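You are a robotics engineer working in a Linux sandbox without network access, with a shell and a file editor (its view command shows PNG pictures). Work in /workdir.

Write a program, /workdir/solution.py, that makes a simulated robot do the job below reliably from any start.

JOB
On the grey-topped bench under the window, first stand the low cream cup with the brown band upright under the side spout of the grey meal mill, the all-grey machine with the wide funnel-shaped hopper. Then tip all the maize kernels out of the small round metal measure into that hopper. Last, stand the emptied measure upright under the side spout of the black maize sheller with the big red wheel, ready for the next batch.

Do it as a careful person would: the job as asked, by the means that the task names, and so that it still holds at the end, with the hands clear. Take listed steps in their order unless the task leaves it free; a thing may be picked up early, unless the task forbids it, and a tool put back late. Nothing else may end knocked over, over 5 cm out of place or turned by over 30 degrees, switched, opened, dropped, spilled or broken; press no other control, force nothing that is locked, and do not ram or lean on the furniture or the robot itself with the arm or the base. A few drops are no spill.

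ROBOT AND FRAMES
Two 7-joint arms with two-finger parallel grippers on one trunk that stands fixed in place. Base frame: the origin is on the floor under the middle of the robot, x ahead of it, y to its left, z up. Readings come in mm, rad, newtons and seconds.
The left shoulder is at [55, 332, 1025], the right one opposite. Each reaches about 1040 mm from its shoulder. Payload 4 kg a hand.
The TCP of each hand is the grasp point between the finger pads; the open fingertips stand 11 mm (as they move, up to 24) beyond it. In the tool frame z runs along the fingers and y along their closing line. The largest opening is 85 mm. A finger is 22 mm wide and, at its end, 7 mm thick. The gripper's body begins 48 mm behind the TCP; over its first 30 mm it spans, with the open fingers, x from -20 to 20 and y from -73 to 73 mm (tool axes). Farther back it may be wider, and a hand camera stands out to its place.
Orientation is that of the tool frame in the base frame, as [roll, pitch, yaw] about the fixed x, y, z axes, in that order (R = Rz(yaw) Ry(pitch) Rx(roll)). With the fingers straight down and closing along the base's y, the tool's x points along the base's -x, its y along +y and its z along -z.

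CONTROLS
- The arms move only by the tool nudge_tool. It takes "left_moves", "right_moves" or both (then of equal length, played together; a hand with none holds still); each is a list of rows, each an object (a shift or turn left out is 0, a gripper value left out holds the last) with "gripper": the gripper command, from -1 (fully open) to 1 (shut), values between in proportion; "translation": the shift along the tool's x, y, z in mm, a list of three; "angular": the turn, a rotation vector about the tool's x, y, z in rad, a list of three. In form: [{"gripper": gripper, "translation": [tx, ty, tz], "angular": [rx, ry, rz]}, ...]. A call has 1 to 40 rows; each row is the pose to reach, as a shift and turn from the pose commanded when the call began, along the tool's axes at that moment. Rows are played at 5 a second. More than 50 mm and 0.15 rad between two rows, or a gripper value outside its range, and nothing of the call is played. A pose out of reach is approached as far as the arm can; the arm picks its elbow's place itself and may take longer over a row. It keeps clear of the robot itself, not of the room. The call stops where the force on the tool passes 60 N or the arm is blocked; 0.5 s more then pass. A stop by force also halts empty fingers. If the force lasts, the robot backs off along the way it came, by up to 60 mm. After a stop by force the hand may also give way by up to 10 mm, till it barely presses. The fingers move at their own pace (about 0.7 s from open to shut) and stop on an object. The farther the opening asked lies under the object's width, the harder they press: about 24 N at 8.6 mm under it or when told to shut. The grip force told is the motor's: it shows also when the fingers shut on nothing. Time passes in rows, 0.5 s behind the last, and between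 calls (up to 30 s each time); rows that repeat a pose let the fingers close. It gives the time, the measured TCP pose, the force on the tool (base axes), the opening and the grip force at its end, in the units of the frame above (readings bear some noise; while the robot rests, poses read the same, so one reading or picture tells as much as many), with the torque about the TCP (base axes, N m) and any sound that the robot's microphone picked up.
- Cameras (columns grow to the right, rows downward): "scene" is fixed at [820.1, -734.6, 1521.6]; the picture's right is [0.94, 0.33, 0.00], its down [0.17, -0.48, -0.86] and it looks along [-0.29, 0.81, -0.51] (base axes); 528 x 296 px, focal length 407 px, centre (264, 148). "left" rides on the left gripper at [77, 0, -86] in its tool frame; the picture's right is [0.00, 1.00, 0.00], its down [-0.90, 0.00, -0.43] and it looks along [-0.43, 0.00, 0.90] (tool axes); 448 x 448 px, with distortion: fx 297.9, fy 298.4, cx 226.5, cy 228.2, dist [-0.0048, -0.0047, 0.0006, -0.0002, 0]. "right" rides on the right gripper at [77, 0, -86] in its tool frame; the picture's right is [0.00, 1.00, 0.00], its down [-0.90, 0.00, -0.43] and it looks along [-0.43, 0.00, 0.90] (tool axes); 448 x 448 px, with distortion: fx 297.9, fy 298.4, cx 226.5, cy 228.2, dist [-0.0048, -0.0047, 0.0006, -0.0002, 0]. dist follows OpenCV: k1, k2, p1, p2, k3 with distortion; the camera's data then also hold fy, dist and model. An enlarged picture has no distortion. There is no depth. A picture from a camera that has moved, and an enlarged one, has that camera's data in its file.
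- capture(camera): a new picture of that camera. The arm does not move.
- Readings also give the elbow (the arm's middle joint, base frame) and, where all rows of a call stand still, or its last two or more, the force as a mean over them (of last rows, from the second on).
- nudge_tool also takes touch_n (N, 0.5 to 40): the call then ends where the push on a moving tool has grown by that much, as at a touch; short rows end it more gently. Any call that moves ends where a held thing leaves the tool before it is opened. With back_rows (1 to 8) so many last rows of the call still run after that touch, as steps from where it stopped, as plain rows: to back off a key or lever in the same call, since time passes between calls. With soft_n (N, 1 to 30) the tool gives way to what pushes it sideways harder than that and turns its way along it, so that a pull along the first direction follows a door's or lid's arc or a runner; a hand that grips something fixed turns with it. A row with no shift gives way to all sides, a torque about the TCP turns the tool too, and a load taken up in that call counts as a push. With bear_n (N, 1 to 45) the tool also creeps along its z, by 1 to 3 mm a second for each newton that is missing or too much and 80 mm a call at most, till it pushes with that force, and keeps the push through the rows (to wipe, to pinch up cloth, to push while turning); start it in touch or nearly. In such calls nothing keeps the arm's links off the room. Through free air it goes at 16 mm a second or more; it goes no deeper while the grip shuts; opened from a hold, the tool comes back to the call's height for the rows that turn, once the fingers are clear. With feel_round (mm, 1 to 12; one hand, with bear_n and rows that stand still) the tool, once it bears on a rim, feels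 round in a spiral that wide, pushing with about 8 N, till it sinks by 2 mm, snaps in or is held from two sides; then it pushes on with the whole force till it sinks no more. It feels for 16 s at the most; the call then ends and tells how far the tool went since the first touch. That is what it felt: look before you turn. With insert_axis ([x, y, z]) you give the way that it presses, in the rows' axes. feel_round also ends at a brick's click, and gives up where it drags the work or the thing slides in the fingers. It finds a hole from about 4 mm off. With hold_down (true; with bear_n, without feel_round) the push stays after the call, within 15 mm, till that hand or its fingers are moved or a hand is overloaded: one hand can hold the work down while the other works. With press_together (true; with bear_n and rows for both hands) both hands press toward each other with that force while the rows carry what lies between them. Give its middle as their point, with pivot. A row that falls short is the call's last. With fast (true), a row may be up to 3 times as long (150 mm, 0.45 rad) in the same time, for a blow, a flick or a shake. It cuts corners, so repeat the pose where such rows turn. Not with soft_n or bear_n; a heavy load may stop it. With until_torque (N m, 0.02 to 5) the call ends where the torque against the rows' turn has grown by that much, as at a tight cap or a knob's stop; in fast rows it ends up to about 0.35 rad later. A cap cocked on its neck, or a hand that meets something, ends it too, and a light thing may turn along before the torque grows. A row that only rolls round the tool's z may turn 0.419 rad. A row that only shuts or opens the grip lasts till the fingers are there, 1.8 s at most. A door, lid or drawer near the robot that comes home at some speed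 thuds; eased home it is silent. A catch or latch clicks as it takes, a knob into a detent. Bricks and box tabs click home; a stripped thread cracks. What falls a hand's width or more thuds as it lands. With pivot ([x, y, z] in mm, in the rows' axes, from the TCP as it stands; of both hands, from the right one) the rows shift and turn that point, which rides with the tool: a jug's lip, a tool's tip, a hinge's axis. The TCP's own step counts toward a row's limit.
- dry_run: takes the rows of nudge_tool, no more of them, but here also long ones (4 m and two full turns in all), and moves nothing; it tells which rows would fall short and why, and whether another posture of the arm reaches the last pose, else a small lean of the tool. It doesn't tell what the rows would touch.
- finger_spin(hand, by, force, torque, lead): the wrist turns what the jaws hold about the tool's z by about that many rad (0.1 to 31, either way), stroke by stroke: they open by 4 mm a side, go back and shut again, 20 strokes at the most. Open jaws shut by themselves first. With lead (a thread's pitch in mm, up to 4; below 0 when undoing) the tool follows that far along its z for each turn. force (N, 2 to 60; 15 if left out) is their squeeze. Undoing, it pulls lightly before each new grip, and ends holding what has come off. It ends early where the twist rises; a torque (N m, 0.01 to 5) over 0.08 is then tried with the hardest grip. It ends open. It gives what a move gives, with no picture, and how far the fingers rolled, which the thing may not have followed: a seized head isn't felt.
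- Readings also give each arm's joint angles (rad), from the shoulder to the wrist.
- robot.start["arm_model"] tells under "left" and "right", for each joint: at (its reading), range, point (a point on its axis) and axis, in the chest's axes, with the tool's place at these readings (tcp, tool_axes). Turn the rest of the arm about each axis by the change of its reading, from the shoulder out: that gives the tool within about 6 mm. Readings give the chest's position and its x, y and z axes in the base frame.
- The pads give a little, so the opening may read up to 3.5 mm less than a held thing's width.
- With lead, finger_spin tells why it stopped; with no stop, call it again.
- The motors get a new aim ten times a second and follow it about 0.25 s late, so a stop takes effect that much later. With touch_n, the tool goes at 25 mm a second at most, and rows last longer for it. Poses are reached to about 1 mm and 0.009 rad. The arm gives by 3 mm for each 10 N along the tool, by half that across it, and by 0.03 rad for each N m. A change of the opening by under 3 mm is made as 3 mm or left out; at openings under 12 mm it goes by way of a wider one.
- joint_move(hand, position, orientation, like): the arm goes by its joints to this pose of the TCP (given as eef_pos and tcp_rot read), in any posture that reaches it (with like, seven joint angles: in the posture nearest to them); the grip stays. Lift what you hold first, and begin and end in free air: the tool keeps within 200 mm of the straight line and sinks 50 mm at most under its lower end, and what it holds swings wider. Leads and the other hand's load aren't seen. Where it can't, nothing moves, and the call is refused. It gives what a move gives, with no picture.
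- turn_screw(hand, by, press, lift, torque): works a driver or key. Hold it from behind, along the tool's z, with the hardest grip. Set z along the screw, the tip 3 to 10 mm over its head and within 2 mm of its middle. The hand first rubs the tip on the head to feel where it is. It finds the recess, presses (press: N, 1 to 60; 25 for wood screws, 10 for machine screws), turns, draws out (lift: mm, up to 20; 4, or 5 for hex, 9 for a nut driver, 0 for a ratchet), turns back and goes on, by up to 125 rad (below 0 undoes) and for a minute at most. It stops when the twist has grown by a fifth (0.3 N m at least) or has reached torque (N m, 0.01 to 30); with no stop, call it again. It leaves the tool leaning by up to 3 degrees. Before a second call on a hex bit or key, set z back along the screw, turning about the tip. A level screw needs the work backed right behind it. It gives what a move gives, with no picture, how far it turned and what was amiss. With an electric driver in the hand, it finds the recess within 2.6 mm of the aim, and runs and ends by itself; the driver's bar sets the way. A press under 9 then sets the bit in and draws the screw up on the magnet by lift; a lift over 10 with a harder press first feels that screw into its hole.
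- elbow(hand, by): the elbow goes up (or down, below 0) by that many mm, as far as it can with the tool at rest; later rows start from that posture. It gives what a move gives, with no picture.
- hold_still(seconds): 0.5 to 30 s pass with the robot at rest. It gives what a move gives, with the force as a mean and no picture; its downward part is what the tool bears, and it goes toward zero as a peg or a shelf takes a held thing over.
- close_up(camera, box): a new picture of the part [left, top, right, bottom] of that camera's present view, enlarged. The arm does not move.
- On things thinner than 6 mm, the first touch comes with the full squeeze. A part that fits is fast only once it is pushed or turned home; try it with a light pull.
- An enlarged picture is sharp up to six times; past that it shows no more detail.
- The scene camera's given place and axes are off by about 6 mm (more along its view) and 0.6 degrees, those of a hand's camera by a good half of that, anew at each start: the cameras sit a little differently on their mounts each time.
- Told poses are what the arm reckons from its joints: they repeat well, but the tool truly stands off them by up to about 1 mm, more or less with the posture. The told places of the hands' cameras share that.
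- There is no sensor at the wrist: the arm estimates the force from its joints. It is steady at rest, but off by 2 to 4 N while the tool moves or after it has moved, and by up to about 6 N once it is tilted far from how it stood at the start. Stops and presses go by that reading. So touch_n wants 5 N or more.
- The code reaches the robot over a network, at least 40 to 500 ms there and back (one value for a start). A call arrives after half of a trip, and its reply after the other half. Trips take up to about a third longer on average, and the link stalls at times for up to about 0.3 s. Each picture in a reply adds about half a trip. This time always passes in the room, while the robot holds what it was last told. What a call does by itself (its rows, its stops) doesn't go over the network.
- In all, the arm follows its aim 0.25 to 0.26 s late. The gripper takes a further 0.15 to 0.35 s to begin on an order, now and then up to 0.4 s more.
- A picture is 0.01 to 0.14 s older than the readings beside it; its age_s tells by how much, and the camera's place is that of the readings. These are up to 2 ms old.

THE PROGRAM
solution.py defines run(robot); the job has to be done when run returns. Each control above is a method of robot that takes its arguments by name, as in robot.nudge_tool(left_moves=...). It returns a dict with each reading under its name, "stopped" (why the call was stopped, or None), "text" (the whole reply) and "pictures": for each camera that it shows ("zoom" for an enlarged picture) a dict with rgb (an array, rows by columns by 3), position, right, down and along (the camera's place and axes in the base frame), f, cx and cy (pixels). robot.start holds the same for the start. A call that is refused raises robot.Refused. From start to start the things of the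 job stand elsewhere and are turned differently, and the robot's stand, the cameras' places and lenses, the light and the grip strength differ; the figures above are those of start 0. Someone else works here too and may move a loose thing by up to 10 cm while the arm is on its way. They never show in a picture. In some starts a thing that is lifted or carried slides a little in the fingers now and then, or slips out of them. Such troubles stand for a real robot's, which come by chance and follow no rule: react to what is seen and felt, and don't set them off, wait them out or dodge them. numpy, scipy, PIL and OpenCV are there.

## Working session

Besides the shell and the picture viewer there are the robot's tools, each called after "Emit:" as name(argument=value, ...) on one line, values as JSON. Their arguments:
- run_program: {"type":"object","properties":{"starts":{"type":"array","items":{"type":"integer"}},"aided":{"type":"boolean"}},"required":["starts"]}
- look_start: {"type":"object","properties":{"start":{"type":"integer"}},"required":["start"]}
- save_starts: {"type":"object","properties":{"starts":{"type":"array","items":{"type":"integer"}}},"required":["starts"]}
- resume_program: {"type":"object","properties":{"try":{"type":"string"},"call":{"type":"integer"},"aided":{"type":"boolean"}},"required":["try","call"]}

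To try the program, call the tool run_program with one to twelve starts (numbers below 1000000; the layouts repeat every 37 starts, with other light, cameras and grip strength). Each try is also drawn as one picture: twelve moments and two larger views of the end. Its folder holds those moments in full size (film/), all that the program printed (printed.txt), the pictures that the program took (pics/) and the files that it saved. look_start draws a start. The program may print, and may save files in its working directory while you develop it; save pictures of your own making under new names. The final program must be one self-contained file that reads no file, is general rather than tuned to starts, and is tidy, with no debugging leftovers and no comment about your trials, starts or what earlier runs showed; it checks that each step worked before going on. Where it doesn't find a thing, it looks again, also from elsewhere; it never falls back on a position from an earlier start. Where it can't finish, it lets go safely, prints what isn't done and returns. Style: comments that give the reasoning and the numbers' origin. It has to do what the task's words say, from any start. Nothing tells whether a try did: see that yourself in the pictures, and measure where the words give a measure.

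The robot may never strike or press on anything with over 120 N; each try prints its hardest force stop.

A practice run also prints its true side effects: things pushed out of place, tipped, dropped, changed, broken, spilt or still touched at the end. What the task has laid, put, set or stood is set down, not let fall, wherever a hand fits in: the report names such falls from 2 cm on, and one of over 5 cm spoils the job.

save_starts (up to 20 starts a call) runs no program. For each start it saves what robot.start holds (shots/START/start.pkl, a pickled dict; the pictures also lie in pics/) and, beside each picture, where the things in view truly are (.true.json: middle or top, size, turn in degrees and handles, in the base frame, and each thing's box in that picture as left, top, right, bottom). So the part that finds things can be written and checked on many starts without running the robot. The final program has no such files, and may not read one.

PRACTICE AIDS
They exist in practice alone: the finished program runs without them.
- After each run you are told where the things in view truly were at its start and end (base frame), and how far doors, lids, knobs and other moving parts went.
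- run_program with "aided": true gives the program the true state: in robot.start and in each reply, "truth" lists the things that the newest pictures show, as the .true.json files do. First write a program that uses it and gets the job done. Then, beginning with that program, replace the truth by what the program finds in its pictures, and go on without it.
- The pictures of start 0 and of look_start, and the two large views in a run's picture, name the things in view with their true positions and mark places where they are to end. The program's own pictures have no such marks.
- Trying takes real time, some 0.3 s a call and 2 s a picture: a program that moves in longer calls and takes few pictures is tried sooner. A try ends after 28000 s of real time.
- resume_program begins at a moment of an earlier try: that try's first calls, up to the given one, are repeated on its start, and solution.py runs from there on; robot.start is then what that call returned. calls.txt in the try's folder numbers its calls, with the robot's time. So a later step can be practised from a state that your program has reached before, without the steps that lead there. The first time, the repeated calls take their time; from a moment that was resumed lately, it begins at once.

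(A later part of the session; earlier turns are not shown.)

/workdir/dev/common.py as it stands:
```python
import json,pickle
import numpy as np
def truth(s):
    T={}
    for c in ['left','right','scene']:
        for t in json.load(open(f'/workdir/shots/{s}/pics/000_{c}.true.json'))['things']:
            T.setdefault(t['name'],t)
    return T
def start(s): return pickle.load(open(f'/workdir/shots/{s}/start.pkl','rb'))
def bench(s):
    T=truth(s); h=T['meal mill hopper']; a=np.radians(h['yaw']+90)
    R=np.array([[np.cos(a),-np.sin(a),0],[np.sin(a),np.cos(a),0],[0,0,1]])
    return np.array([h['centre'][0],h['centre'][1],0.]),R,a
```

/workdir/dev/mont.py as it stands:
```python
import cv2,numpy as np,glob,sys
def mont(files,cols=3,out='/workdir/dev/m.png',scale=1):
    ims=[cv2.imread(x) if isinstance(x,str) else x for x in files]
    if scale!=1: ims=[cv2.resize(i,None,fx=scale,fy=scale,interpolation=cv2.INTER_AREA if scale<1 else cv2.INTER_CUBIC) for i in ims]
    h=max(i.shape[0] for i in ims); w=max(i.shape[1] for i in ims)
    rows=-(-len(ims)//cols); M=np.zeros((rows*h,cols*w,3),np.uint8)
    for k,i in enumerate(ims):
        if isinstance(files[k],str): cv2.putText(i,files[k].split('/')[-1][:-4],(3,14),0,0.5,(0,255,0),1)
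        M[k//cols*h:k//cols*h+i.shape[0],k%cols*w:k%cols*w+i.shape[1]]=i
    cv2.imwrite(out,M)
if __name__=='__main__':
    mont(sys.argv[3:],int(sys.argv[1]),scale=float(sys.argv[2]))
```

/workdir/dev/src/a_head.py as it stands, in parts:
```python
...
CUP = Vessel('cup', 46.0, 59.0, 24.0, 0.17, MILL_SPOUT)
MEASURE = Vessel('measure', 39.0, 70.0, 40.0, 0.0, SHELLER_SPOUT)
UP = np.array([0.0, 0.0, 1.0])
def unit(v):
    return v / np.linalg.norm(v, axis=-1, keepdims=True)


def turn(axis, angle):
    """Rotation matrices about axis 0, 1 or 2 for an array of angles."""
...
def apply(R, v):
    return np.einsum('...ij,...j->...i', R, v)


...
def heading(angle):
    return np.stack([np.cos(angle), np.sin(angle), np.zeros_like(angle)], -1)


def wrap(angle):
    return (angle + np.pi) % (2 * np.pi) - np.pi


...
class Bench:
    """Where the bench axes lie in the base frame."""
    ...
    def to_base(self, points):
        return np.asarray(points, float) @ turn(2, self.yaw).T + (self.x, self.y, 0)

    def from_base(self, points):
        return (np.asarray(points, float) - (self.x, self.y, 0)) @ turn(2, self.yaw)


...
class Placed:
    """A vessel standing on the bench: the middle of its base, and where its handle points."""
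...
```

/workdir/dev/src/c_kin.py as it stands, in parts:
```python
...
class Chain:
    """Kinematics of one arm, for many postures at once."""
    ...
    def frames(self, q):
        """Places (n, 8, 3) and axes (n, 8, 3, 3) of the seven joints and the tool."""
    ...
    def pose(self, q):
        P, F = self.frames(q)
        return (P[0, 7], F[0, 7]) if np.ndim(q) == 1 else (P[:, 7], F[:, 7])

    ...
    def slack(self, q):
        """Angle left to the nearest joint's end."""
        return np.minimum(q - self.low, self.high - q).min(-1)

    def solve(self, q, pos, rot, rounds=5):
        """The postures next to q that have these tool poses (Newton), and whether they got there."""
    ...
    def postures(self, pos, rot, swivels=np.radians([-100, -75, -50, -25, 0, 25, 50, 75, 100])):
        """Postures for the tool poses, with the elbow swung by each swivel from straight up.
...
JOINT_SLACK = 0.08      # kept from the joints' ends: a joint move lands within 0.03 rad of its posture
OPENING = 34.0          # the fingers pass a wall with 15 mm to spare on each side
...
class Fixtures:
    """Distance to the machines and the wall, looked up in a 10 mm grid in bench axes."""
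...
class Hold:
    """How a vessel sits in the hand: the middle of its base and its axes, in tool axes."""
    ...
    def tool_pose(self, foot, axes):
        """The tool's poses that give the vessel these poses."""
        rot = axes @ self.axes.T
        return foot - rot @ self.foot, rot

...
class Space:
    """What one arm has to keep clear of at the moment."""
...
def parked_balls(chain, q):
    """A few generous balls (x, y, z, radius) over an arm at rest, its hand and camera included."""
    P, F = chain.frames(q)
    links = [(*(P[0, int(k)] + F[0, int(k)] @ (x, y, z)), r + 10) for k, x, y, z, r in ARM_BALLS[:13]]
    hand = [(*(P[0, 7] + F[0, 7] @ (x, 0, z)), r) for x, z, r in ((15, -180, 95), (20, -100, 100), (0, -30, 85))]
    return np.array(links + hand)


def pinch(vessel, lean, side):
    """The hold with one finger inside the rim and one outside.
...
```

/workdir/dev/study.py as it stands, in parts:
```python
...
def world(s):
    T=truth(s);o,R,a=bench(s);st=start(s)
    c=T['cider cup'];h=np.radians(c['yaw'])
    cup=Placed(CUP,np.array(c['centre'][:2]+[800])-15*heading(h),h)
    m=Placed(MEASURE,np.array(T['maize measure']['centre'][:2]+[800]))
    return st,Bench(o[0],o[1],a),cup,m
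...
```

```bash
cd /workdir/dev; cat > src/d_plan.py <<'E'

# ------------------------------------------------------------------------------------------------
# Planning. The arms reach between and over the machines and the robot doesn't keep its links off
# the room, so whole postures are planned and then played as short joint moves.
# ------------------------------------------------------------------------------------------------
LEVER = np.array([900, 900, 550, 600, 300, 320, 130.0])     # mm that the hand moves per rad of each joint
LEAST_GAP = 6.0         # the balls are some 5 to 10 mm fatter than the arm, so this still leaves room
WIDE_GAP = 35.0         # kept on the way, wherever the ends of a move allow it
LIFT = 22.0             # off the bench, yet under both spouts (110 and 125 mm over it)
LEANS = np.radians([20, 35, 48, 56, 63, 70])


def stride(a, b):
    return np.linalg.norm((b - a) * LEVER, axis=-1)


class Route:
    """Finds a way between two postures (RRT-Connect, then shortened); a held vessel stays level."""

    def __init__(self, space, start, goal, wide):
        self.space, self.chain, self.start, self.goal, self.wide = space, space.chain, start, goal, wide
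        self.up = None if space.hold is None else space.hold.axes[:, 2]
        self.ends = self.chain.pose(np.array([start, goal]))[0]
        self.end_gaps = space.gap(np.array([start, goal]))
        self.random = np.random.default_rng(0)

    def toward(self, a, b):
        """The finely spaced postures from a toward b as far as they are free, and whether they get there."""
        q = np.linspace(a, b, int(stride(a, b) / 14) + 2)
        if self.up is not None:
            q = self.chain.level(q, self.up)
        # Near its ends a way can't be much freer than they are; from there the margin grows.
        away = np.linalg.norm(self.chain.pose(q)[0][:, None] - self.ends, axis=-1)
        need = np.minimum(self.wide, (self.end_gaps - 2 + self.wide / 250 * np.maximum(away - 40, 0)).min(1))
        free = (self.space.gap(q) >= need) & (self.chain.slack(q) > JOINT_SLACK / 2)
        free[1:] &= stride(q[:-1], q[1:]) < 40
        free[0] = True
        return (q, True) if free.all() else (q[:free.argmin()], False)

    def search(self, rounds=250):
        way, there = self.toward(self.start, self.goal)
        if there:
            return way
        # A node is the whole way to it from its tree's root.
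        trees = [[self.start[None]], [self.goal[None]]]

        def grow(tree, target):
            nearest = min(tree, key=lambda node: stride(node[-1], target))
            way, there = self.toward(nearest[-1], target)
            way = way if there else way[:max(1, len(way) * 3 // 4)]
            node = np.r_[nearest, way[1:]]
            if len(way) > 2:
                tree.append(node)
            return node, there

        for k in range(rounds):
            share = self.random.uniform(-0.1, 1.1)
            target = self.start + share * (self.goal - self.start) + self.random.normal(0, 0.3 + k / rounds, 7)
            target = np.clip(target, self.chain.low + 0.15, self.chain.high - 0.15)
            first, _ = grow(trees[k % 2], target)
            second, there = grow(trees[1 - k % 2], first[-1])
            if there:
                way = np.r_[first, second[-2::-1]]
                return self.shorten(way[::-1] if k % 2 else way)
        return None

    def shorten(self, way):
        for _ in range(70):
            i, j = np.sort(self.random.choice(len(way), 2, replace=False))
            cut, there = self.toward(way[i], way[j])
            if there and stride(cut[:-1], cut[1:]).sum() < stride(way[i:j], way[i + 1:j + 1]).sum() - 1:
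                way = np.r_[way[:i], cut, way[j + 1:]]
        return way

    def waypoints(self, way):
        """Few postures such that straight joint moves between them stay free and close to the way."""
        gaps, picked, i = self.space.gap(way), [], 0
        while i < len(way) - 1:
            reach = np.flatnonzero(np.abs(way[i:] - way[i]).max(1) > 0.7)
            j = max(i + 1, i + reach[0] - 1 if len(reach) else len(way) - 1)
            while j > i + 1:
                straight = np.linspace(way[i], way[j], j - i + 1)
                level = self.up is None or (self.chain.pose(straight)[1] @ self.up)[:, 2].min() > np.cos(0.08)
                if level and self.space.gap(straight).min() > 0.85 * min(gaps[i:j + 1].min(), self.wide) - 0.5:
                    break
                j = i + max(1, (j - i) * 3 // 4)
            picked.append(way[j])
            i = j
        return picked


def find_route(space, start, goal):
    for wide in (WIDE_GAP, WIDE_GAP * 0.6, WIDE_GAP * 0.35):
        route = Route(space, start, goal, wide)
        way = route.search()
        if way is not None:
            return route.waypoints(way)
    return None


def comfort(chain, q):
    """A bonus, in mm of clearance, for postures in which the arm can follow small corrections."""
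    elbow_height = chain.frames(q)[0][:, 3, 2]
    return -(40 * np.maximum(0.3 - chain.slack(q), 0) + 30 * np.maximum(0.55 - q[:, 3], 0)
             + 0.03 * np.maximum(1150 - elbow_height, 0))


def lead(rot):
    """From a pinch to where the fingers are out of the vessel: 42 mm up and 30 mm back."""
    return 42 * UP - 30 * unit(rot[..., :, 2] * (1, 1, 0))


@dataclass
class Options:
    """Postures for one step, with the least clearance along that step and a value for each."""
    q: np.ndarray
    gap: np.ndarray
    value: np.ndarray
    detail: np.ndarray

    @classmethod
    def rate(cls, chain, q, gap, detail, bonus=0.0):
        value = np.minimum(gap, 18) + 0.3 * np.clip(gap - 18, 0, 25) + comfort(chain, q) + bonus
        keep = gap >= LEAST_GAP
        return cls(q[keep], gap[keep], value[keep], detail[keep])

    def ranked(self, start, count=4):
        """The best few, long ways from `start` counted against them, each unlike those before."""
        worth = self.value - 2.5 * np.abs(self.q - start).max(1) - 0.8 * np.abs(self.q - start).sum(1)
        picked = []
        while len(picked) < count and len(worth) and np.isfinite(worth.max()):
            picked.append((worth.argmax(), worth.max()))
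            worth = np.where(np.abs(self.q - self.q[worth.argmax()]).max(1) < 0.45, -np.inf, worth)
        return picked


def pinch_options(empty, laden, hold, foot, yaws=around(72)):
    """Postures for holding a vessel that stands at `foot`; their detail is the vessel's yaw.

    Each is checked with the hand drawn back out of the vessel and with the vessel lifted.
    """
    chain = empty.chain
    pos, rot = hold.tool_pose(foot, turn(2, yaws))
    q, index = chain.postures(pos, rot)
    gap = np.where(q[:, 3] > 0.25, empty.gap(q), -np.inf) if len(q) else np.zeros(0)
    keep = gap >= LEAST_GAP
    q, index, gap = q[keep], index[keep], gap[keep]
    if len(q):
        pos, rot = pos[index], rot[index]
        gap = np.minimum(gap, laden.gap(q, standing=True) + 6)
        for space, shift in ((empty, lead(rot) / 2), (empty, lead(rot)), (laden, LIFT * UP)):
            moved, reached = chain.solve(q, pos + shift, rot, 4)
            there = space.gap(moved, standing=True) + (6 if space is laden else 0)
            gap = np.where(reached & (chain.slack(moved) > JOINT_SLACK), np.minimum(gap, there), -np.inf)
    return Options.rate(chain, q, gap, yaws[index])


TILTS = np.radians([0, 22, 44, 62, 74, 84, 93, 102, 111, 120, 129])


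def pour_pose(hold, hopper, style, tilt):
    """Tool poses in a pour. A style is (lip's place on the rim, direction, swing per tilt, extra height)."""
    lip, direction, swing, extra = style.T
    direction = direction + swing * (tilt - np.pi / 2)
    axes = turn(2, direction) @ turn(1, tilt) @ turn(2, -lip)
    # The lip stays 20 mm short of the hopper's axis, as the kernels fly on by about that much. It is as
    # low as the measure's base allows, which hangs under it until the measure lies flat.
    height = 17 + extra + MEASURE.height * max(np.cos(tilt), -0.1) + 10 * (tilt < 1)
    target = hopper - 20 * heading(direction) + height[:, None] * UP
    return hold.tool_pose(target - apply(axes, MEASURE.radius * heading(lip) + MEASURE.height * UP), axes)


def follow_pour(chain, hold, hopper, style, q, tilts):
    """The postures at these tilts, each from the one before, and whether the arm can follow."""
    steps, good = [], np.ones(len(q), bool)
    for tilt in tilts:
        moved, reached = chain.solve(q, *pour_pose(hold, hopper, style, tilt), 4)
        good &= reached & (chain.slack(moved) > JOINT_SLACK) & (moved[:, 3] > 0.3) & (np.abs(moved - q).max(1) < 0.7)
        steps.append(q := moved)
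    return np.stack(steps, 1), good


def pour_options(space, hopper):
    """Postures from which the held measure can be poured; their detail is the pour's style."""
    chain, hold = space.chain, space.hold
    # The lip lies on the side away from the fingers, so no kernel can lodge on them.
    away = np.sign((hold.axes.T @ hold.foot)[1])
    styles = np.array([(away * lip, direction, away * swing, extra) for lip in np.radians([35, 55, 75])
                       for direction in around(18) for swing in (0, -0.5) for extra in (0, 12)])
    q, index = chain.postures(*pour_pose(hold, hopper, styles, TILTS[-1]), np.radians([-70, -35, 0, 35, 70]))
    keep = space.gap(q) >= LEAST_GAP if len(q) else index
    q, styles = q[keep], styles[index[keep]]
    steps, good = follow_pour(chain, hold, hopper, styles, q, TILTS[::-1])
    steps, styles = steps[good], styles[good]
    if not len(steps):
        return Options(steps[:, 0], *np.zeros((3, 0)))
    flat = steps.reshape(-1, 7)
    gap = space.gap(flat).reshape(len(steps), -1).min(1)
    bonus = (comfort(chain, flat).reshape(len(steps), -1).min(1) - 0.4 * styles[:, 3]
             - 2 * np.abs(np.diff(steps, axis=1)).max(2).sum(1))
    return Options.rate(chain, steps[:, -1], gap, styles, bonus)

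E
cat > study3.py <<'E'
from study import *
exec(open('src/d_plan.py').read())
fx=Fixtures()
for s in (0,3,13,27,23,8):
    st,B,cup,m=world(s);ch={h:Chain(st,h) for h in('left','right')}
    loose=[Placed(CUP,B.to_base((0,-118,800)),B.yaw-1.5)]
    for h,o in(('left','right'),('right','left')):
        oth=parked_balls(ch[o],np.array(st[o+'_joint angles'])); line=f'{s} {h[0]}';t=time.time()
        for lean in (35,48,56,63,70):
            for side in(1,-1):
                H=pinch(MEASURE,np.radians(lean),side)
                O=pour_options(Space(ch[h],fx,B,loose,oth,H),B.to_base((0,0,1071)))
                if len(O.q):
                    k=O.value.argmax(); d=O.detail[k]; line+=f' |{lean},{side}: n{len(O.q)} g{O.gap[k]:.0f} v{O.value[k]:.0f} l{np.degrees(d[0]):.0f} s{d[2]} e{d[3]:.0f}'
        print(line,round(time.time()-t,1))
E
python3 study3.py
```

```text
0 l |35,1: n15 g19 v9 l-35 s-0.0 e12 |48,1: n30 g21 v11 l-35 s-0.0 e12 |48,-1: n35 g21 v11 l35 s0.0 e12 |56,1: n54 g21 v11 l-55 s-0.0 e12 |56,-1: n78 g21 v11 l35 s0.0 e12 |63,1: n82 g21 v11 l-55 s-0.0 e12 |63,-1: n86 g21 v11 l55 s0.0 e12 |70,1: n143 g21 v11 l-55 s-0.0 e12 |70,-1: n128 g21 v11 l35 s0.0 e12 1.5
0 r |48,1: n19 g20 v5 l-55 s-0.0 e12 |56,1: n33 g21 v11 l-55 s-0.0 e12 |56,-1: n4 g9 v1 l75 s0.0 e12 |63,1: n31 g21 v11 l-55 s-0.0 e12 |63,-1: n15 g14 v7 l75 s0.0 e12 |70,1: n42 g21 v11 l-55 s-0.0 e12 |70,-1: n41 g18 v11 l75 s0.0 e12 1.2
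3 l 0.8
3 r |35,1: n29 g19 v10 l-35 s-0.0 e12 |35,-1: n29 g19 v10 l35 s0.0 e12 |48,1: n66 g21 v11 l-35 s-0.0 e12 |48,-1: n41 g20 v11 l55 s0.0 e12 |56,1: n89 g21 v11 l-55 s-0.0 e12 |56,-1: n84 g21 v11 l55 s0.0 e12 |63,1: n125 g21 v11 l-35 s-0.0 e12 |63,-1: n105 g21 v11 l55 s0.0 e12 |70,1: n176 g18 v11 l-75 s-0.0 e12 |70,-1: n182 g21 v11 l55 s0.0 e12 1.9
13 l |35,1: n24 g19 v10 l-35 s-0.0 e12 |35,-1: n11 g17 v6 l35 s0.0 e12 |48,1: n65 g21 v11 l-35 s-0.0 e12 |48,-1: n40 g20 v11 l55 s0.0 e12 |56,1: n93 g21 v11 l-55 s-0.0 e12 |56,-1: n86 g21 v11 l35 s0.0 e12 |63,1: n116 g21 v11 l-35 s-0.0 e12 |63,-1: n117 g21 v11 l35 s0.0 e12 |70,1: n152 g21 v11 l-35 s-0.0 e12 |70,-1: n149 g21 v11 l35 s0.0 e12 1.5
13 r |70,1: n5 g7 v-1 l-75 s-0.0 e0 0.9
27 l 0.1
27 r |35,1: n29 g19 v10 l-35 s-0.0 e12 |35,-1: n24 g19 v10 l35 s0.0 e12 |48,1: n49 g21 v11 l-35 s-0.0 e12 |48,-1: n49 g21 v11 l35 s0.0 e12 |56,1: n71 g21 v11 l-55 s-0.0 e12 |56,-1: n51 g21 v10 l35 s0.0 e12 |63,1: n76 g21 v11 l-55 s-0.0 e12 |63,-1: n65 g21 v11 l55 s0.0 e12 |70,1: n89 g21 v11 l-55 s-0.0 e12 |70,-1: n78 g21 v11 l35 s0.0 e12 1.2
23 l |63,1: n12 g14 v6 l-75 s-0.0 e12 |70,1: n14 g18 v10 l-75 s-0.0 e12 |70,-1: n14 g15 v8 l75 s0.0 e12 1.1
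23 r |35,1: n7 g7 v-1 l-55 s-0.0 e12 |35,-1: n4 g7 v-1 l55 s0.0 e12 |48,1: n28 g20 v10 l-55 s-0.0 e12 |48,-1: n38 g20 v10 l55 s0.0 e12 |56,1: n81 g21 v11 l-55 s-0.0 e12 |56,-1: n73 g21 v11 l35 s0.0 e12 |63,1: n98 g21 v11 l-55 s-0.0 e12 |63,-1: n78 g21 v12 l55 s0.0 e12 |70,1: n141 g21 v11 l-35 s-0.0 e12 |70,-1: n123 g21 v11 l35 s0.0 e12 1.9
8 l |48,1: n24 g20 v10 l-55 s-0.0 e12 |56,1: n36 g21 v12 l-55 s-0.0 e12 |56,-1: n29 g14 v7 l55 s0.0 e12 |63,1: n54 g21 v11 l-55 s-0.0 e12 |63,-1: n50 g21 v11 l55 s0.0 e12 |70,1: n77 g21 v11 l-55 s-0.0 e12 |70,-1: n81 g21 v12 l55 s0.0 e12 1.8
8 r |48,1: n14 g20 v10 l-55 s-0.0 e12 |48,-1: n24 g20 v10 l55 s0.0 e12 |56,1: n43 g21 v12 l-55 s-0.0 e12 |56,-1: n35 g21 v12 l55 s0.0 e12 |63,1: n56 g21 v11 l-55 s-0.0 e12 |63,-1: n55 g21 v11 l55 s0.0 e12 |70,1: n84 g21 v12 l-55 s-0.0 e12 |70,-1: n77 g21 v11 l55 s0.0 e12 1.8
```

```bash
cd /workdir/dev; cat > src/x_aided.py <<'E'
import time, pickle
CAM_POS = np.array([77.0, 0, -86]); CAM_AXES = np.array([[0, 1, 0], [-0.9026, 0, -0.4305], [-0.4305, 0, 0.9026]]).T
class Job:
    def __init__(s, robot):
        s.robot = robot; s.r = robot.start; s.fx = Fixtures(); s.T = {}; s.data = []
        s.ch = {h: Chain(robot.start, h) for h in ('left', 'right')}
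        s.note(robot.start)
        h = s.T['meal mill hopper']; s.B = Bench(*h['centre'][:2], np.radians(h['yaw'] + 90))
    def note(s, r):
        if 'left_eef_pos' in r: s.r = r
        for t in r.get('truth', []): s.T[t['name']] = t
        if r.get('stopped'): print('STOPPED', r['stopped'])
        extra=[l for l in r['text'].split('\n') if not l.startswith(('left_','right_','time','chest')) and 'joints allow' not in l]
        if extra and 'pictures' in r and not r['pictures']: print('  TEXT',extra)
        return r
    def q(s, h): return np.array(s.r[h + '_joint angles'])
    def pose(s, h): return np.array(s.r[h + '_eef_pos']), Rotation.from_euler('xyz', s.r[h + '_tcp_rot']).as_matrix()
    def thing(s, v):
        if v is CUP:
            c = s.T['cider cup']; a = np.radians(c['yaw'])
            return Placed(CUP, np.array(c['centre'][:2] + [800]) - 15 * heading(a), a)
        return Placed(MEASURE, np.array(s.T['maize measure']['centre'][:2] + [800.]))
    def space(s, h, loose, hold=None):
        o = 'left' if h == 'right' else 'right'
        return Space(s.ch[h], s.fx, s.B, loose, parked_balls(s.ch[o], s.q(o)), hold)
    def snap(s, cam, tag, h, v=None):
        r = s.note(s.robot.capture(camera=cam))
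        s.data.append(dict(tag=tag, pic=r['pictures'][cam], cam=cam, hand=h, pose=s.pose(h), truth={t['name']: t for t in r['truth']}, width=s.r[h + '_grip_width'], hold=getattr(s,'hold',None) and (s.hold.vessel.name,s.hold.foot,s.hold.axes)))
        pickle.dump(s.data, open('data.pkl', 'wb'))
        if v:
            t = s.T['cider cup' if v is CUP else 'maize measure']; p, R = s.pose(h)
            print(f"{tag} t{s.r['time']:.0f} c{np.round(s.B.from_base(t['centre'])).astype(int)} tilt {t['tilt']} intool {np.round(R.T @ (t['centre'] - p)).astype(int)} w {s.r[h + '_grip_width']} f {s.r[h + '_finger_force']} F {s.r[h + '_contact_force']}")
    def jm(s, h, q):
        p, R = s.ch[h].pose(q)
        s.note(s.robot.joint_move(hand=h, position=p.tolist(), orientation=Rotation.from_matrix(R).as_euler('xyz').tolist(), like=q.tolist()))
        if np.abs(s.q(h) - q).max() > 0.06: print('  posture off', np.round(s.q(h) - q, 2), 'w', s.r[h + '_grip_width'])
    def travel(s, h, sp, goal):
        t = time.time(); way = find_route(sp, s.q(h), goal)
        print(f'  route {len(way)} pts, {time.time() - t:.1f}s, joint {np.abs(np.diff([s.q(h)] + way, axis=0)).max(1).sum():.1f}')
        for q in way: s.jm(h, q)
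    def slide(s, h, p, R, step=15, **kw):
        p0, R0 = s.pose(h); q0 = s.q(h); w = Rotation.from_matrix(R0.T @ R).as_rotvec(); d = R0.T @ (p - p0)
        n = int(max(1, np.ceil(np.linalg.norm(d) / step), np.ceil(np.linalg.norm(w) / 0.06)))
        s.note(s.robot.nudge_tool(**{h + '_moves': [dict(translation=(d * k / n).tolist(), angular=(w * k / n).tolist()) for k in range(1, n + 1)]}, **kw))
        qe = s.ch[h].solve(q0, p, R)[0][0]
        print('  slide err', np.round(s.pose(h)[0] - p, 1), 'drift', np.round(np.abs(s.q(h) - qe).max(), 2), 'elbow', np.round(np.linalg.norm(s.ch[h].frames(qe)[0][0, 3] - s.r[h + '_elbow'])))
    def grip(s, h, w):
        s.note(s.robot.nudge_tool(**{h + '_moves': [dict(gripper=1 - 2 * w / 85)]}))
    def choose(s, thing, loose):
        v = thing.vessel; spot = s.B.to_base((*v.spout, 800)); cands = []
        for h in s.ch:
            empty = s.space(h, loose)
            for lean in LEANS:
                for side in (1, -1):
                    H = pinch(v, lean, side); laden = s.space(h, loose, H)
                    yaws = around(72)
                    if v is CUP:
                        rel = wrap(side * (thing.handle - yaws) - np.pi / 2); yaws = yaws[(rel < -0.9) | (rel > 1.2)]
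                        H.handle = side * np.pi / 2 + np.pi
                    pick = pinch_options(empty, s.space(h, loose, H), H, thing.foot, yaws)
                    for k, val in pick.ranked(s.q(h), 2):
                        H2 = Hold(v, H.foot, H.axes, thing.handle - pick.detail[k] if v is CUP else None)
                        cands.append((val - 0.2 * abs(np.degrees(lean) - 52), h, lean, side, H2, pick.q[k], pick.gap[k]))
        cands.sort(key=lambda c: -c[0]); best = None
        for val, h, lean, side, H, q, gap in cands[:14]:
            laden = s.space(h, loose, H); q1 = q; tot = val
            if v is MEASURE:
                po = pour_options(laden, s.B.to_base((0, 0, 1071))); r = po.ranked(q, 1)
                if not r: continue
                tot += r[0][1]; q1 = po.q[r[0][0]]
            pl = pinch_options(s.space(h, loose), laden, H, spot, around(36)); r = pl.ranked(q1, 1)
            if not r: continue
            tot += r[0][1]
            if best is None or tot > best[0]: best = (tot, h, lean, side, H, q, gap, pl.gap[r[0][0]])
        print(v.name, best[1], 'lean', round(np.degrees(best[2])), 'side', best[3], 'gaps', np.round(best[6:]), 'tot', round(best[0]))
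        return best[1], best[4], best[5]
    def survey(s, h):
        rng = np.random.default_rng(1); n = 150
        eye = s.B.to_base(rng.uniform((-260, 150, 1320), (-120, 230, 1400), (n, 3))); z = unit(s.B.to_base((60, 190, 900)) - eye)
        x = unit(np.cross(z, UP)); R = np.stack([x, np.cross(z, x), z], -1) @ turn(2, rng.uniform(-0.7, 0.7, n)) @ CAM_AXES.T
        sp = s.space(h, [s.thing(CUP), s.thing(MEASURE)]); q, i = s.ch[h].postures(eye - R @ CAM_POS, R)
        O = Options.rate(s.ch[h], q, sp.gap(q), i)
        s.travel(h, sp, O.q[O.ranked(s.q(h), 1)[0][0]]); s.snap(h, 'survey', h)
    def move(s, v):
        other = s.thing(MEASURE if v is CUP else CUP); thing = s.thing(v); t = time.time()
        h, H, q = s.choose(thing, [other]); ch = s.ch[h]; print('  choose', round(time.time() - t, 1))
        s.grip(h, OPENING); s.survey(h)
        for _ in range(3):
            p, R = ch.pose(q); pre = ch.solve(q, p + lead(R), R)[0][0]
            s.travel(h, s.space(h, [other, thing]), pre); s.snap(h, 'pre_' + v.name, h, v); s.snap('scene', 'scene_pre', h)
            now = s.thing(v)
            if np.linalg.norm(now.foot - thing.foot) < 5: break
            print('MOVED', now.foot - thing.foot); thing = now; other = s.thing(MEASURE if v is CUP else CUP); h2, H, q = s.choose(thing, [other])
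            if h2 != h: print('other arm'); return
        s.slide(h, p, R, touch_n=10); s.snap(h, 'at_' + v.name, h, v)
        s.grip(h, 0); s.hold = H; s.snap(h, 'shut_' + v.name, h, v)
        s.slide(h, p + LIFT * UP, R); s.snap(h, 'lift_' + v.name, h, v)
        laden = s.space(h, [other], H)
        if v is MEASURE:
            hop = s.B.to_base((0, 0, 1071)); po = pour_options(laden, hop); k = po.ranked(s.q(h), 1)[0][0]
            print('pour style', np.round(po.detail[k], 2), 'gap', po.gap[k])
            s.travel(h, laden, po.q[k]); s.snap(h, 'prepour', h, v)
            steps = follow_pour(ch, H, hop, po.detail[k:k + 1], po.q[k:k + 1], TILTS)[0][0]
            for i, q in enumerate(steps[1:], 1):
                s.jm(h, q)
                if i in (4, 6, 8, 10): s.snap(h, f'pour{i}', h, v)
            for q in steps[[8, 6, 4, 2, 0]]: s.jm(h, q)
            s.snap(h, 'postpour', h, v)
        pl = pinch_options(s.space(h, [other]), laden, H, s.B.to_base((*v.spout, 800))); q = pl.q[pl.ranked(s.q(h), 1)[0][0]]
        p, R = ch.pose(q); s.travel(h, laden, ch.solve(q, p + LIFT * UP, R)[0][0]); s.snap(h, 'over_' + v.name, h, v)
        s.slide(h, p - 3 * UP, R, step=5, touch_n=6); s.snap(h, 'down_' + v.name, h, v)
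        s.grip(h, OPENING); s.hold = None; s.slide(h, p + lead(R), R); s.snap(h, 'off_' + v.name, h, v)
        s.travel(h, s.space(h, [other, s.thing(v)]), np.array(s.robot.start[h + '_joint angles'])); s.snap('scene', 'scene_after', h, v)
def run(robot):
    j = Job(robot); j.move(CUP); j.move(MEASURE); j.survey('left' if j.data[-1]['hand'] == 'left' else 'right')
E
cat src/a_head.py src/c_kin.py src/d_plan.py src/x_aided.py > ../solution.py
```

```text
(no output)
```

Emit:
run_program(starts=[2], aided=true)

```text
start 2: the program crashed; ended at 25 s after 15 calls; force stops 0; side effects: feed cup is still touched; picture: runs/007_start2/film.png
truly, at the start (base frame, mm): cider cup middle [706.0, -3.0, 829.0], turned 141.0 degrees; meal mill cup spot top [650.0, -268.0, 800.0], turned -90.0 degrees; maize measure middle [917.0, -9.0, 835.0], turned -123.0 degrees; meal mill hopper middle [650.0, -150.0, 1029.0], turned -90.0 degrees; sheller cup spot top [650.0, 100.0, 800.0], turned -90.0 degrees; sheller crank middle [588.0, 240.0, 945.0], turned to -0.0 degrees (shut 0.0, open 360.0); sausage filler crank middle [528.0, -450.0, 862.0], turned to 0.0 degrees (shut 0.0, open 360.0); meal mill crank middle [545.0, -150.0, 875.0], turned to 0.0 degrees (shut 0.0, open 360.0)
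truly, at the end (base frame, mm): cider cup middle [711.0, -2.0, 853.0], turned 137.0 degrees; meal mill cup spot top [650.0, -268.0, 800.0], turned -90.0 degrees; maize measure middle [917.0, -9.0, 835.0], turned -123.0 degrees; meal mill hopper middle [650.0, -150.0, 1029.0], turned -90.0 degrees; sheller cup spot top [650.0, 100.0, 800.0], turned -90.0 degrees; meal mill crank middle [545.0, -150.0, 875.0], turned to 0.0 degrees (shut 0.0, open 360.0); sheller crank middle [588.0, 240.0, 945.0], turned to -0.0 degrees (shut 0.0, open 360.0); sausage filler crank middle [528.0, -450.0, 862.0], turned to 0.0 degrees (shut 0.0, open 360.0); maize cob middle [957.0, 200.0, 817.0], turned -90.0 degrees; maize cob middle [957.0, 250.0, 817.0], turned -90.0 degrees; maize cob middle [957.0, 300.0, 817.0], turned -90.0 degrees
truly, parts that move: sheller crank turns from 0 (shut) to 360 (open) degrees: -0 at the start, -0 to -0 on the way, -0 at the end; sausage filler crank turns from 0 (shut) to 360 (open) degrees: 0 at the start, 0 to 0 on the way, 0 at the end; meal mill crank turns from 0 (shut) to 360 (open) degrees: 0 at the start, 0 to 0 on the way, 0 at the end
cup left lean 63 side -1 gaps [34. 11.] tot 17
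  choose 1.2
  route 2 pts, 0.0s, joint 1.0
  posture off [ 0.02 -0.03  0.07 -0.   -0.05 -0.01  0.04] w 33.6
  route 3 pts, 0.1s, joint 1.9
  posture off [-0.02  0.02 -0.05 -0.    0.06  0.02 -0.05] w 33.6
pre_cup t18 c[ 56 147 829] tilt 0 intool [-64 -36  54] w 33.6 f 0.1 F [1.4, 2.7, 0.0]
  slide err [-0.2 -0.   0.2] drift 0.0 elbow 1.0
at_cup t21 c[ 56 147 829] tilt 0 intool [-41 -41   9] w 33.6 f 0.0 F [0.3, 2.3, 0.6]
shut_cup t23 c[ 59 147 830] tilt 1 intool [-39 -43  11] w 8.8 f 31.3 F [-0.8, 1.6, 0.3]
  slide err [1.  0.6 0.8] drift 0.02 elbow 5.0
lift_cup t25 c[ 61 147 853] tilt 1 intool [-38 -42  12] w 8.8 f 32.2 F [-1.5, 0.5, -3.3]
Traceback (most recent call last):
  File "solution.py", line 677, in run
    j = Job(robot); j.move(CUP); j.move(MEASURE); j.survey('left' if j.data[-1]['hand'] == 'left' else 'right')
                    ~~~~~~^^^^^
  File "solution.py", line 672, in move
    p, R = ch.pose(q); s.travel(h, laden, ch.solve(q, p + LIFT * UP, R)[0][0]); s.snap(h, 'over_' + v.name, h, v)
                       ~~~~~~~~^^^^^^^^^^^^^^^^^^^^^^^^^^^^^^^^^^^^^^^^^^^^^^^
  File "solution.py", line 601, in travel
    print(f'  route {len(way)} pts, {time.time() - t:.1f}s, joint {np.abs(np.diff([s.q(h)] + way, axis=0)).max(1).sum():.1f}')
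                     ~~~^^^^^
TypeError: object of type 'NoneType' has no len()
```

```bash
cd /workdir; python3 dev/mont.py 3 1 $(ls runs/007_start2/pics/*.png | grep -v 000_)
cd dev; cat > fake.py <<'E'
"""Kinematic stand-in for planning tests."""
from common import *
import sys
from scipy.spatial.transform import Rotation
class Fake:
    class Refused(Exception): pass
    def __init__(s,n,ns):
        s.start=start(n); s.T=truth(n); s.start['truth']=list(s.T.values()); s.ns=ns
        s.ch={h:ns['Chain'](s.start,h) for h in('left','right')}; s.q={h:np.array(s.start[h+'_joint angles']) for h in s.ch}; s.w={h:85 for h in s.ch}; s.held=None; s.t=0
    def reply(s):
        r=dict(stopped=None,text='',pictures={},time=s.t)
        if s.held:
            h,n,off,dy=s.held; p,R=s.ch[h].pose(s.q[h]); s.T[n]=dict(s.T[n],centre=list(p+R@off),yaw=dy+np.degrees(np.arctan2(R[1,2],R[0,2])))
        for h in s.ch:
            p,R=s.ch[h].pose(s.q[h]); r.update({h+'_eef_pos':p,h+'_tcp_rot':Rotation.from_matrix(R).as_euler('xyz'),h+'_joint angles':s.q[h],h+'_grip_width':s.w[h],h+'_finger_force':0,h+'_contact_force':[0,0,0],h+'_elbow':s.ch[h].frames(s.q[h])[0][0,3]})
        r['truth']=list(s.T.values()); return r
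    def capture(s,camera): r=s.reply(); r['pictures']={camera:None}; return r
    def joint_move(s,hand,position,orientation,like): s.t+=1+np.abs(s.q[hand]-like).max()*3; s.q[hand]=np.array(like); return s.reply()
    def nudge_tool(s,**k):
        h='left' if 'left_moves' in k else 'right'; row=k[h+'_moves'][-1]; p,R=s.ch[h].pose(s.q[h]); s.t+=2
        s.q[h]=s.ch[h].solve(s.q[h],p+R@row.get('translation',[0,0,0]),R@Rotation.from_rotvec(row.get('angular',[0,0,0])).as_matrix())[0][0]
        if 'gripper' in row:
            s.w[h]=(1-row['gripper'])*42.5; s.held=None
            if row['gripper']>.95:
                n=min(('cider cup','maize measure'),key=lambda n:np.linalg.norm(p-s.T[n]['centre'])); s.w[h]=8
                s.held=(h,n,R.T@(s.T[n]['centre']-p),s.T[n]['yaw']-np.degrees(np.arctan2(R[1,2],R[0,2])))
        return s.reply()
E
cat > t1.py <<'E'
from fake import *
ns={}; exec(open('../solution.py').read().replace("way = find_route(sp, s.q(h), goal)","way = find_route(sp, s.q(h), goal); globals()['LAST']=(sp,s.q(h),goal)"),ns)
np.set_printoptions(precision=2,suppress=True,linewidth=150)
try: ns['run'](Fake(2,ns))
except TypeError:
    sp,a,b=ns['LAST']; print(a,b,sp.gap(np.array([a,b])))
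    for q in (a,b): P,F=sp.chain.frames(q); print(sp.bench.from_base(P[0,[3,5,7]]))
E
python3 t1.py 2>&1 | tail -12
```

```text
  TEXT ['']
shut_cup t20 c[ 56 147 829] tilt 0 intool [-41 -41   9] w 8 f 0 F [0, 0, 0]
  TEXT ['']
  slide err [-0. -0. -0.] drift 0.0 elbow 0.0
lift_cup t22 c[ 56 147 851] tilt 0 intool [-41 -41   9] w 8 f 0 F [0, 0, 0]
[-2.   -1.1  -2.16  1.79  0.43 -0.7  -0.95] [-1.77 -1.22 -2.27  1.21  0.13  0.01 -0.87] [22.    5.04]
[[-445.08  131.03 1210.81]
 [-208.72  218.35 1022.53]
 [  41.93  101.02  883.95]]
[[-526.56   88.32 1166.04]
 [-276.37  -37.2  1022.53]
 [ -25.73 -154.54  883.95]]
```

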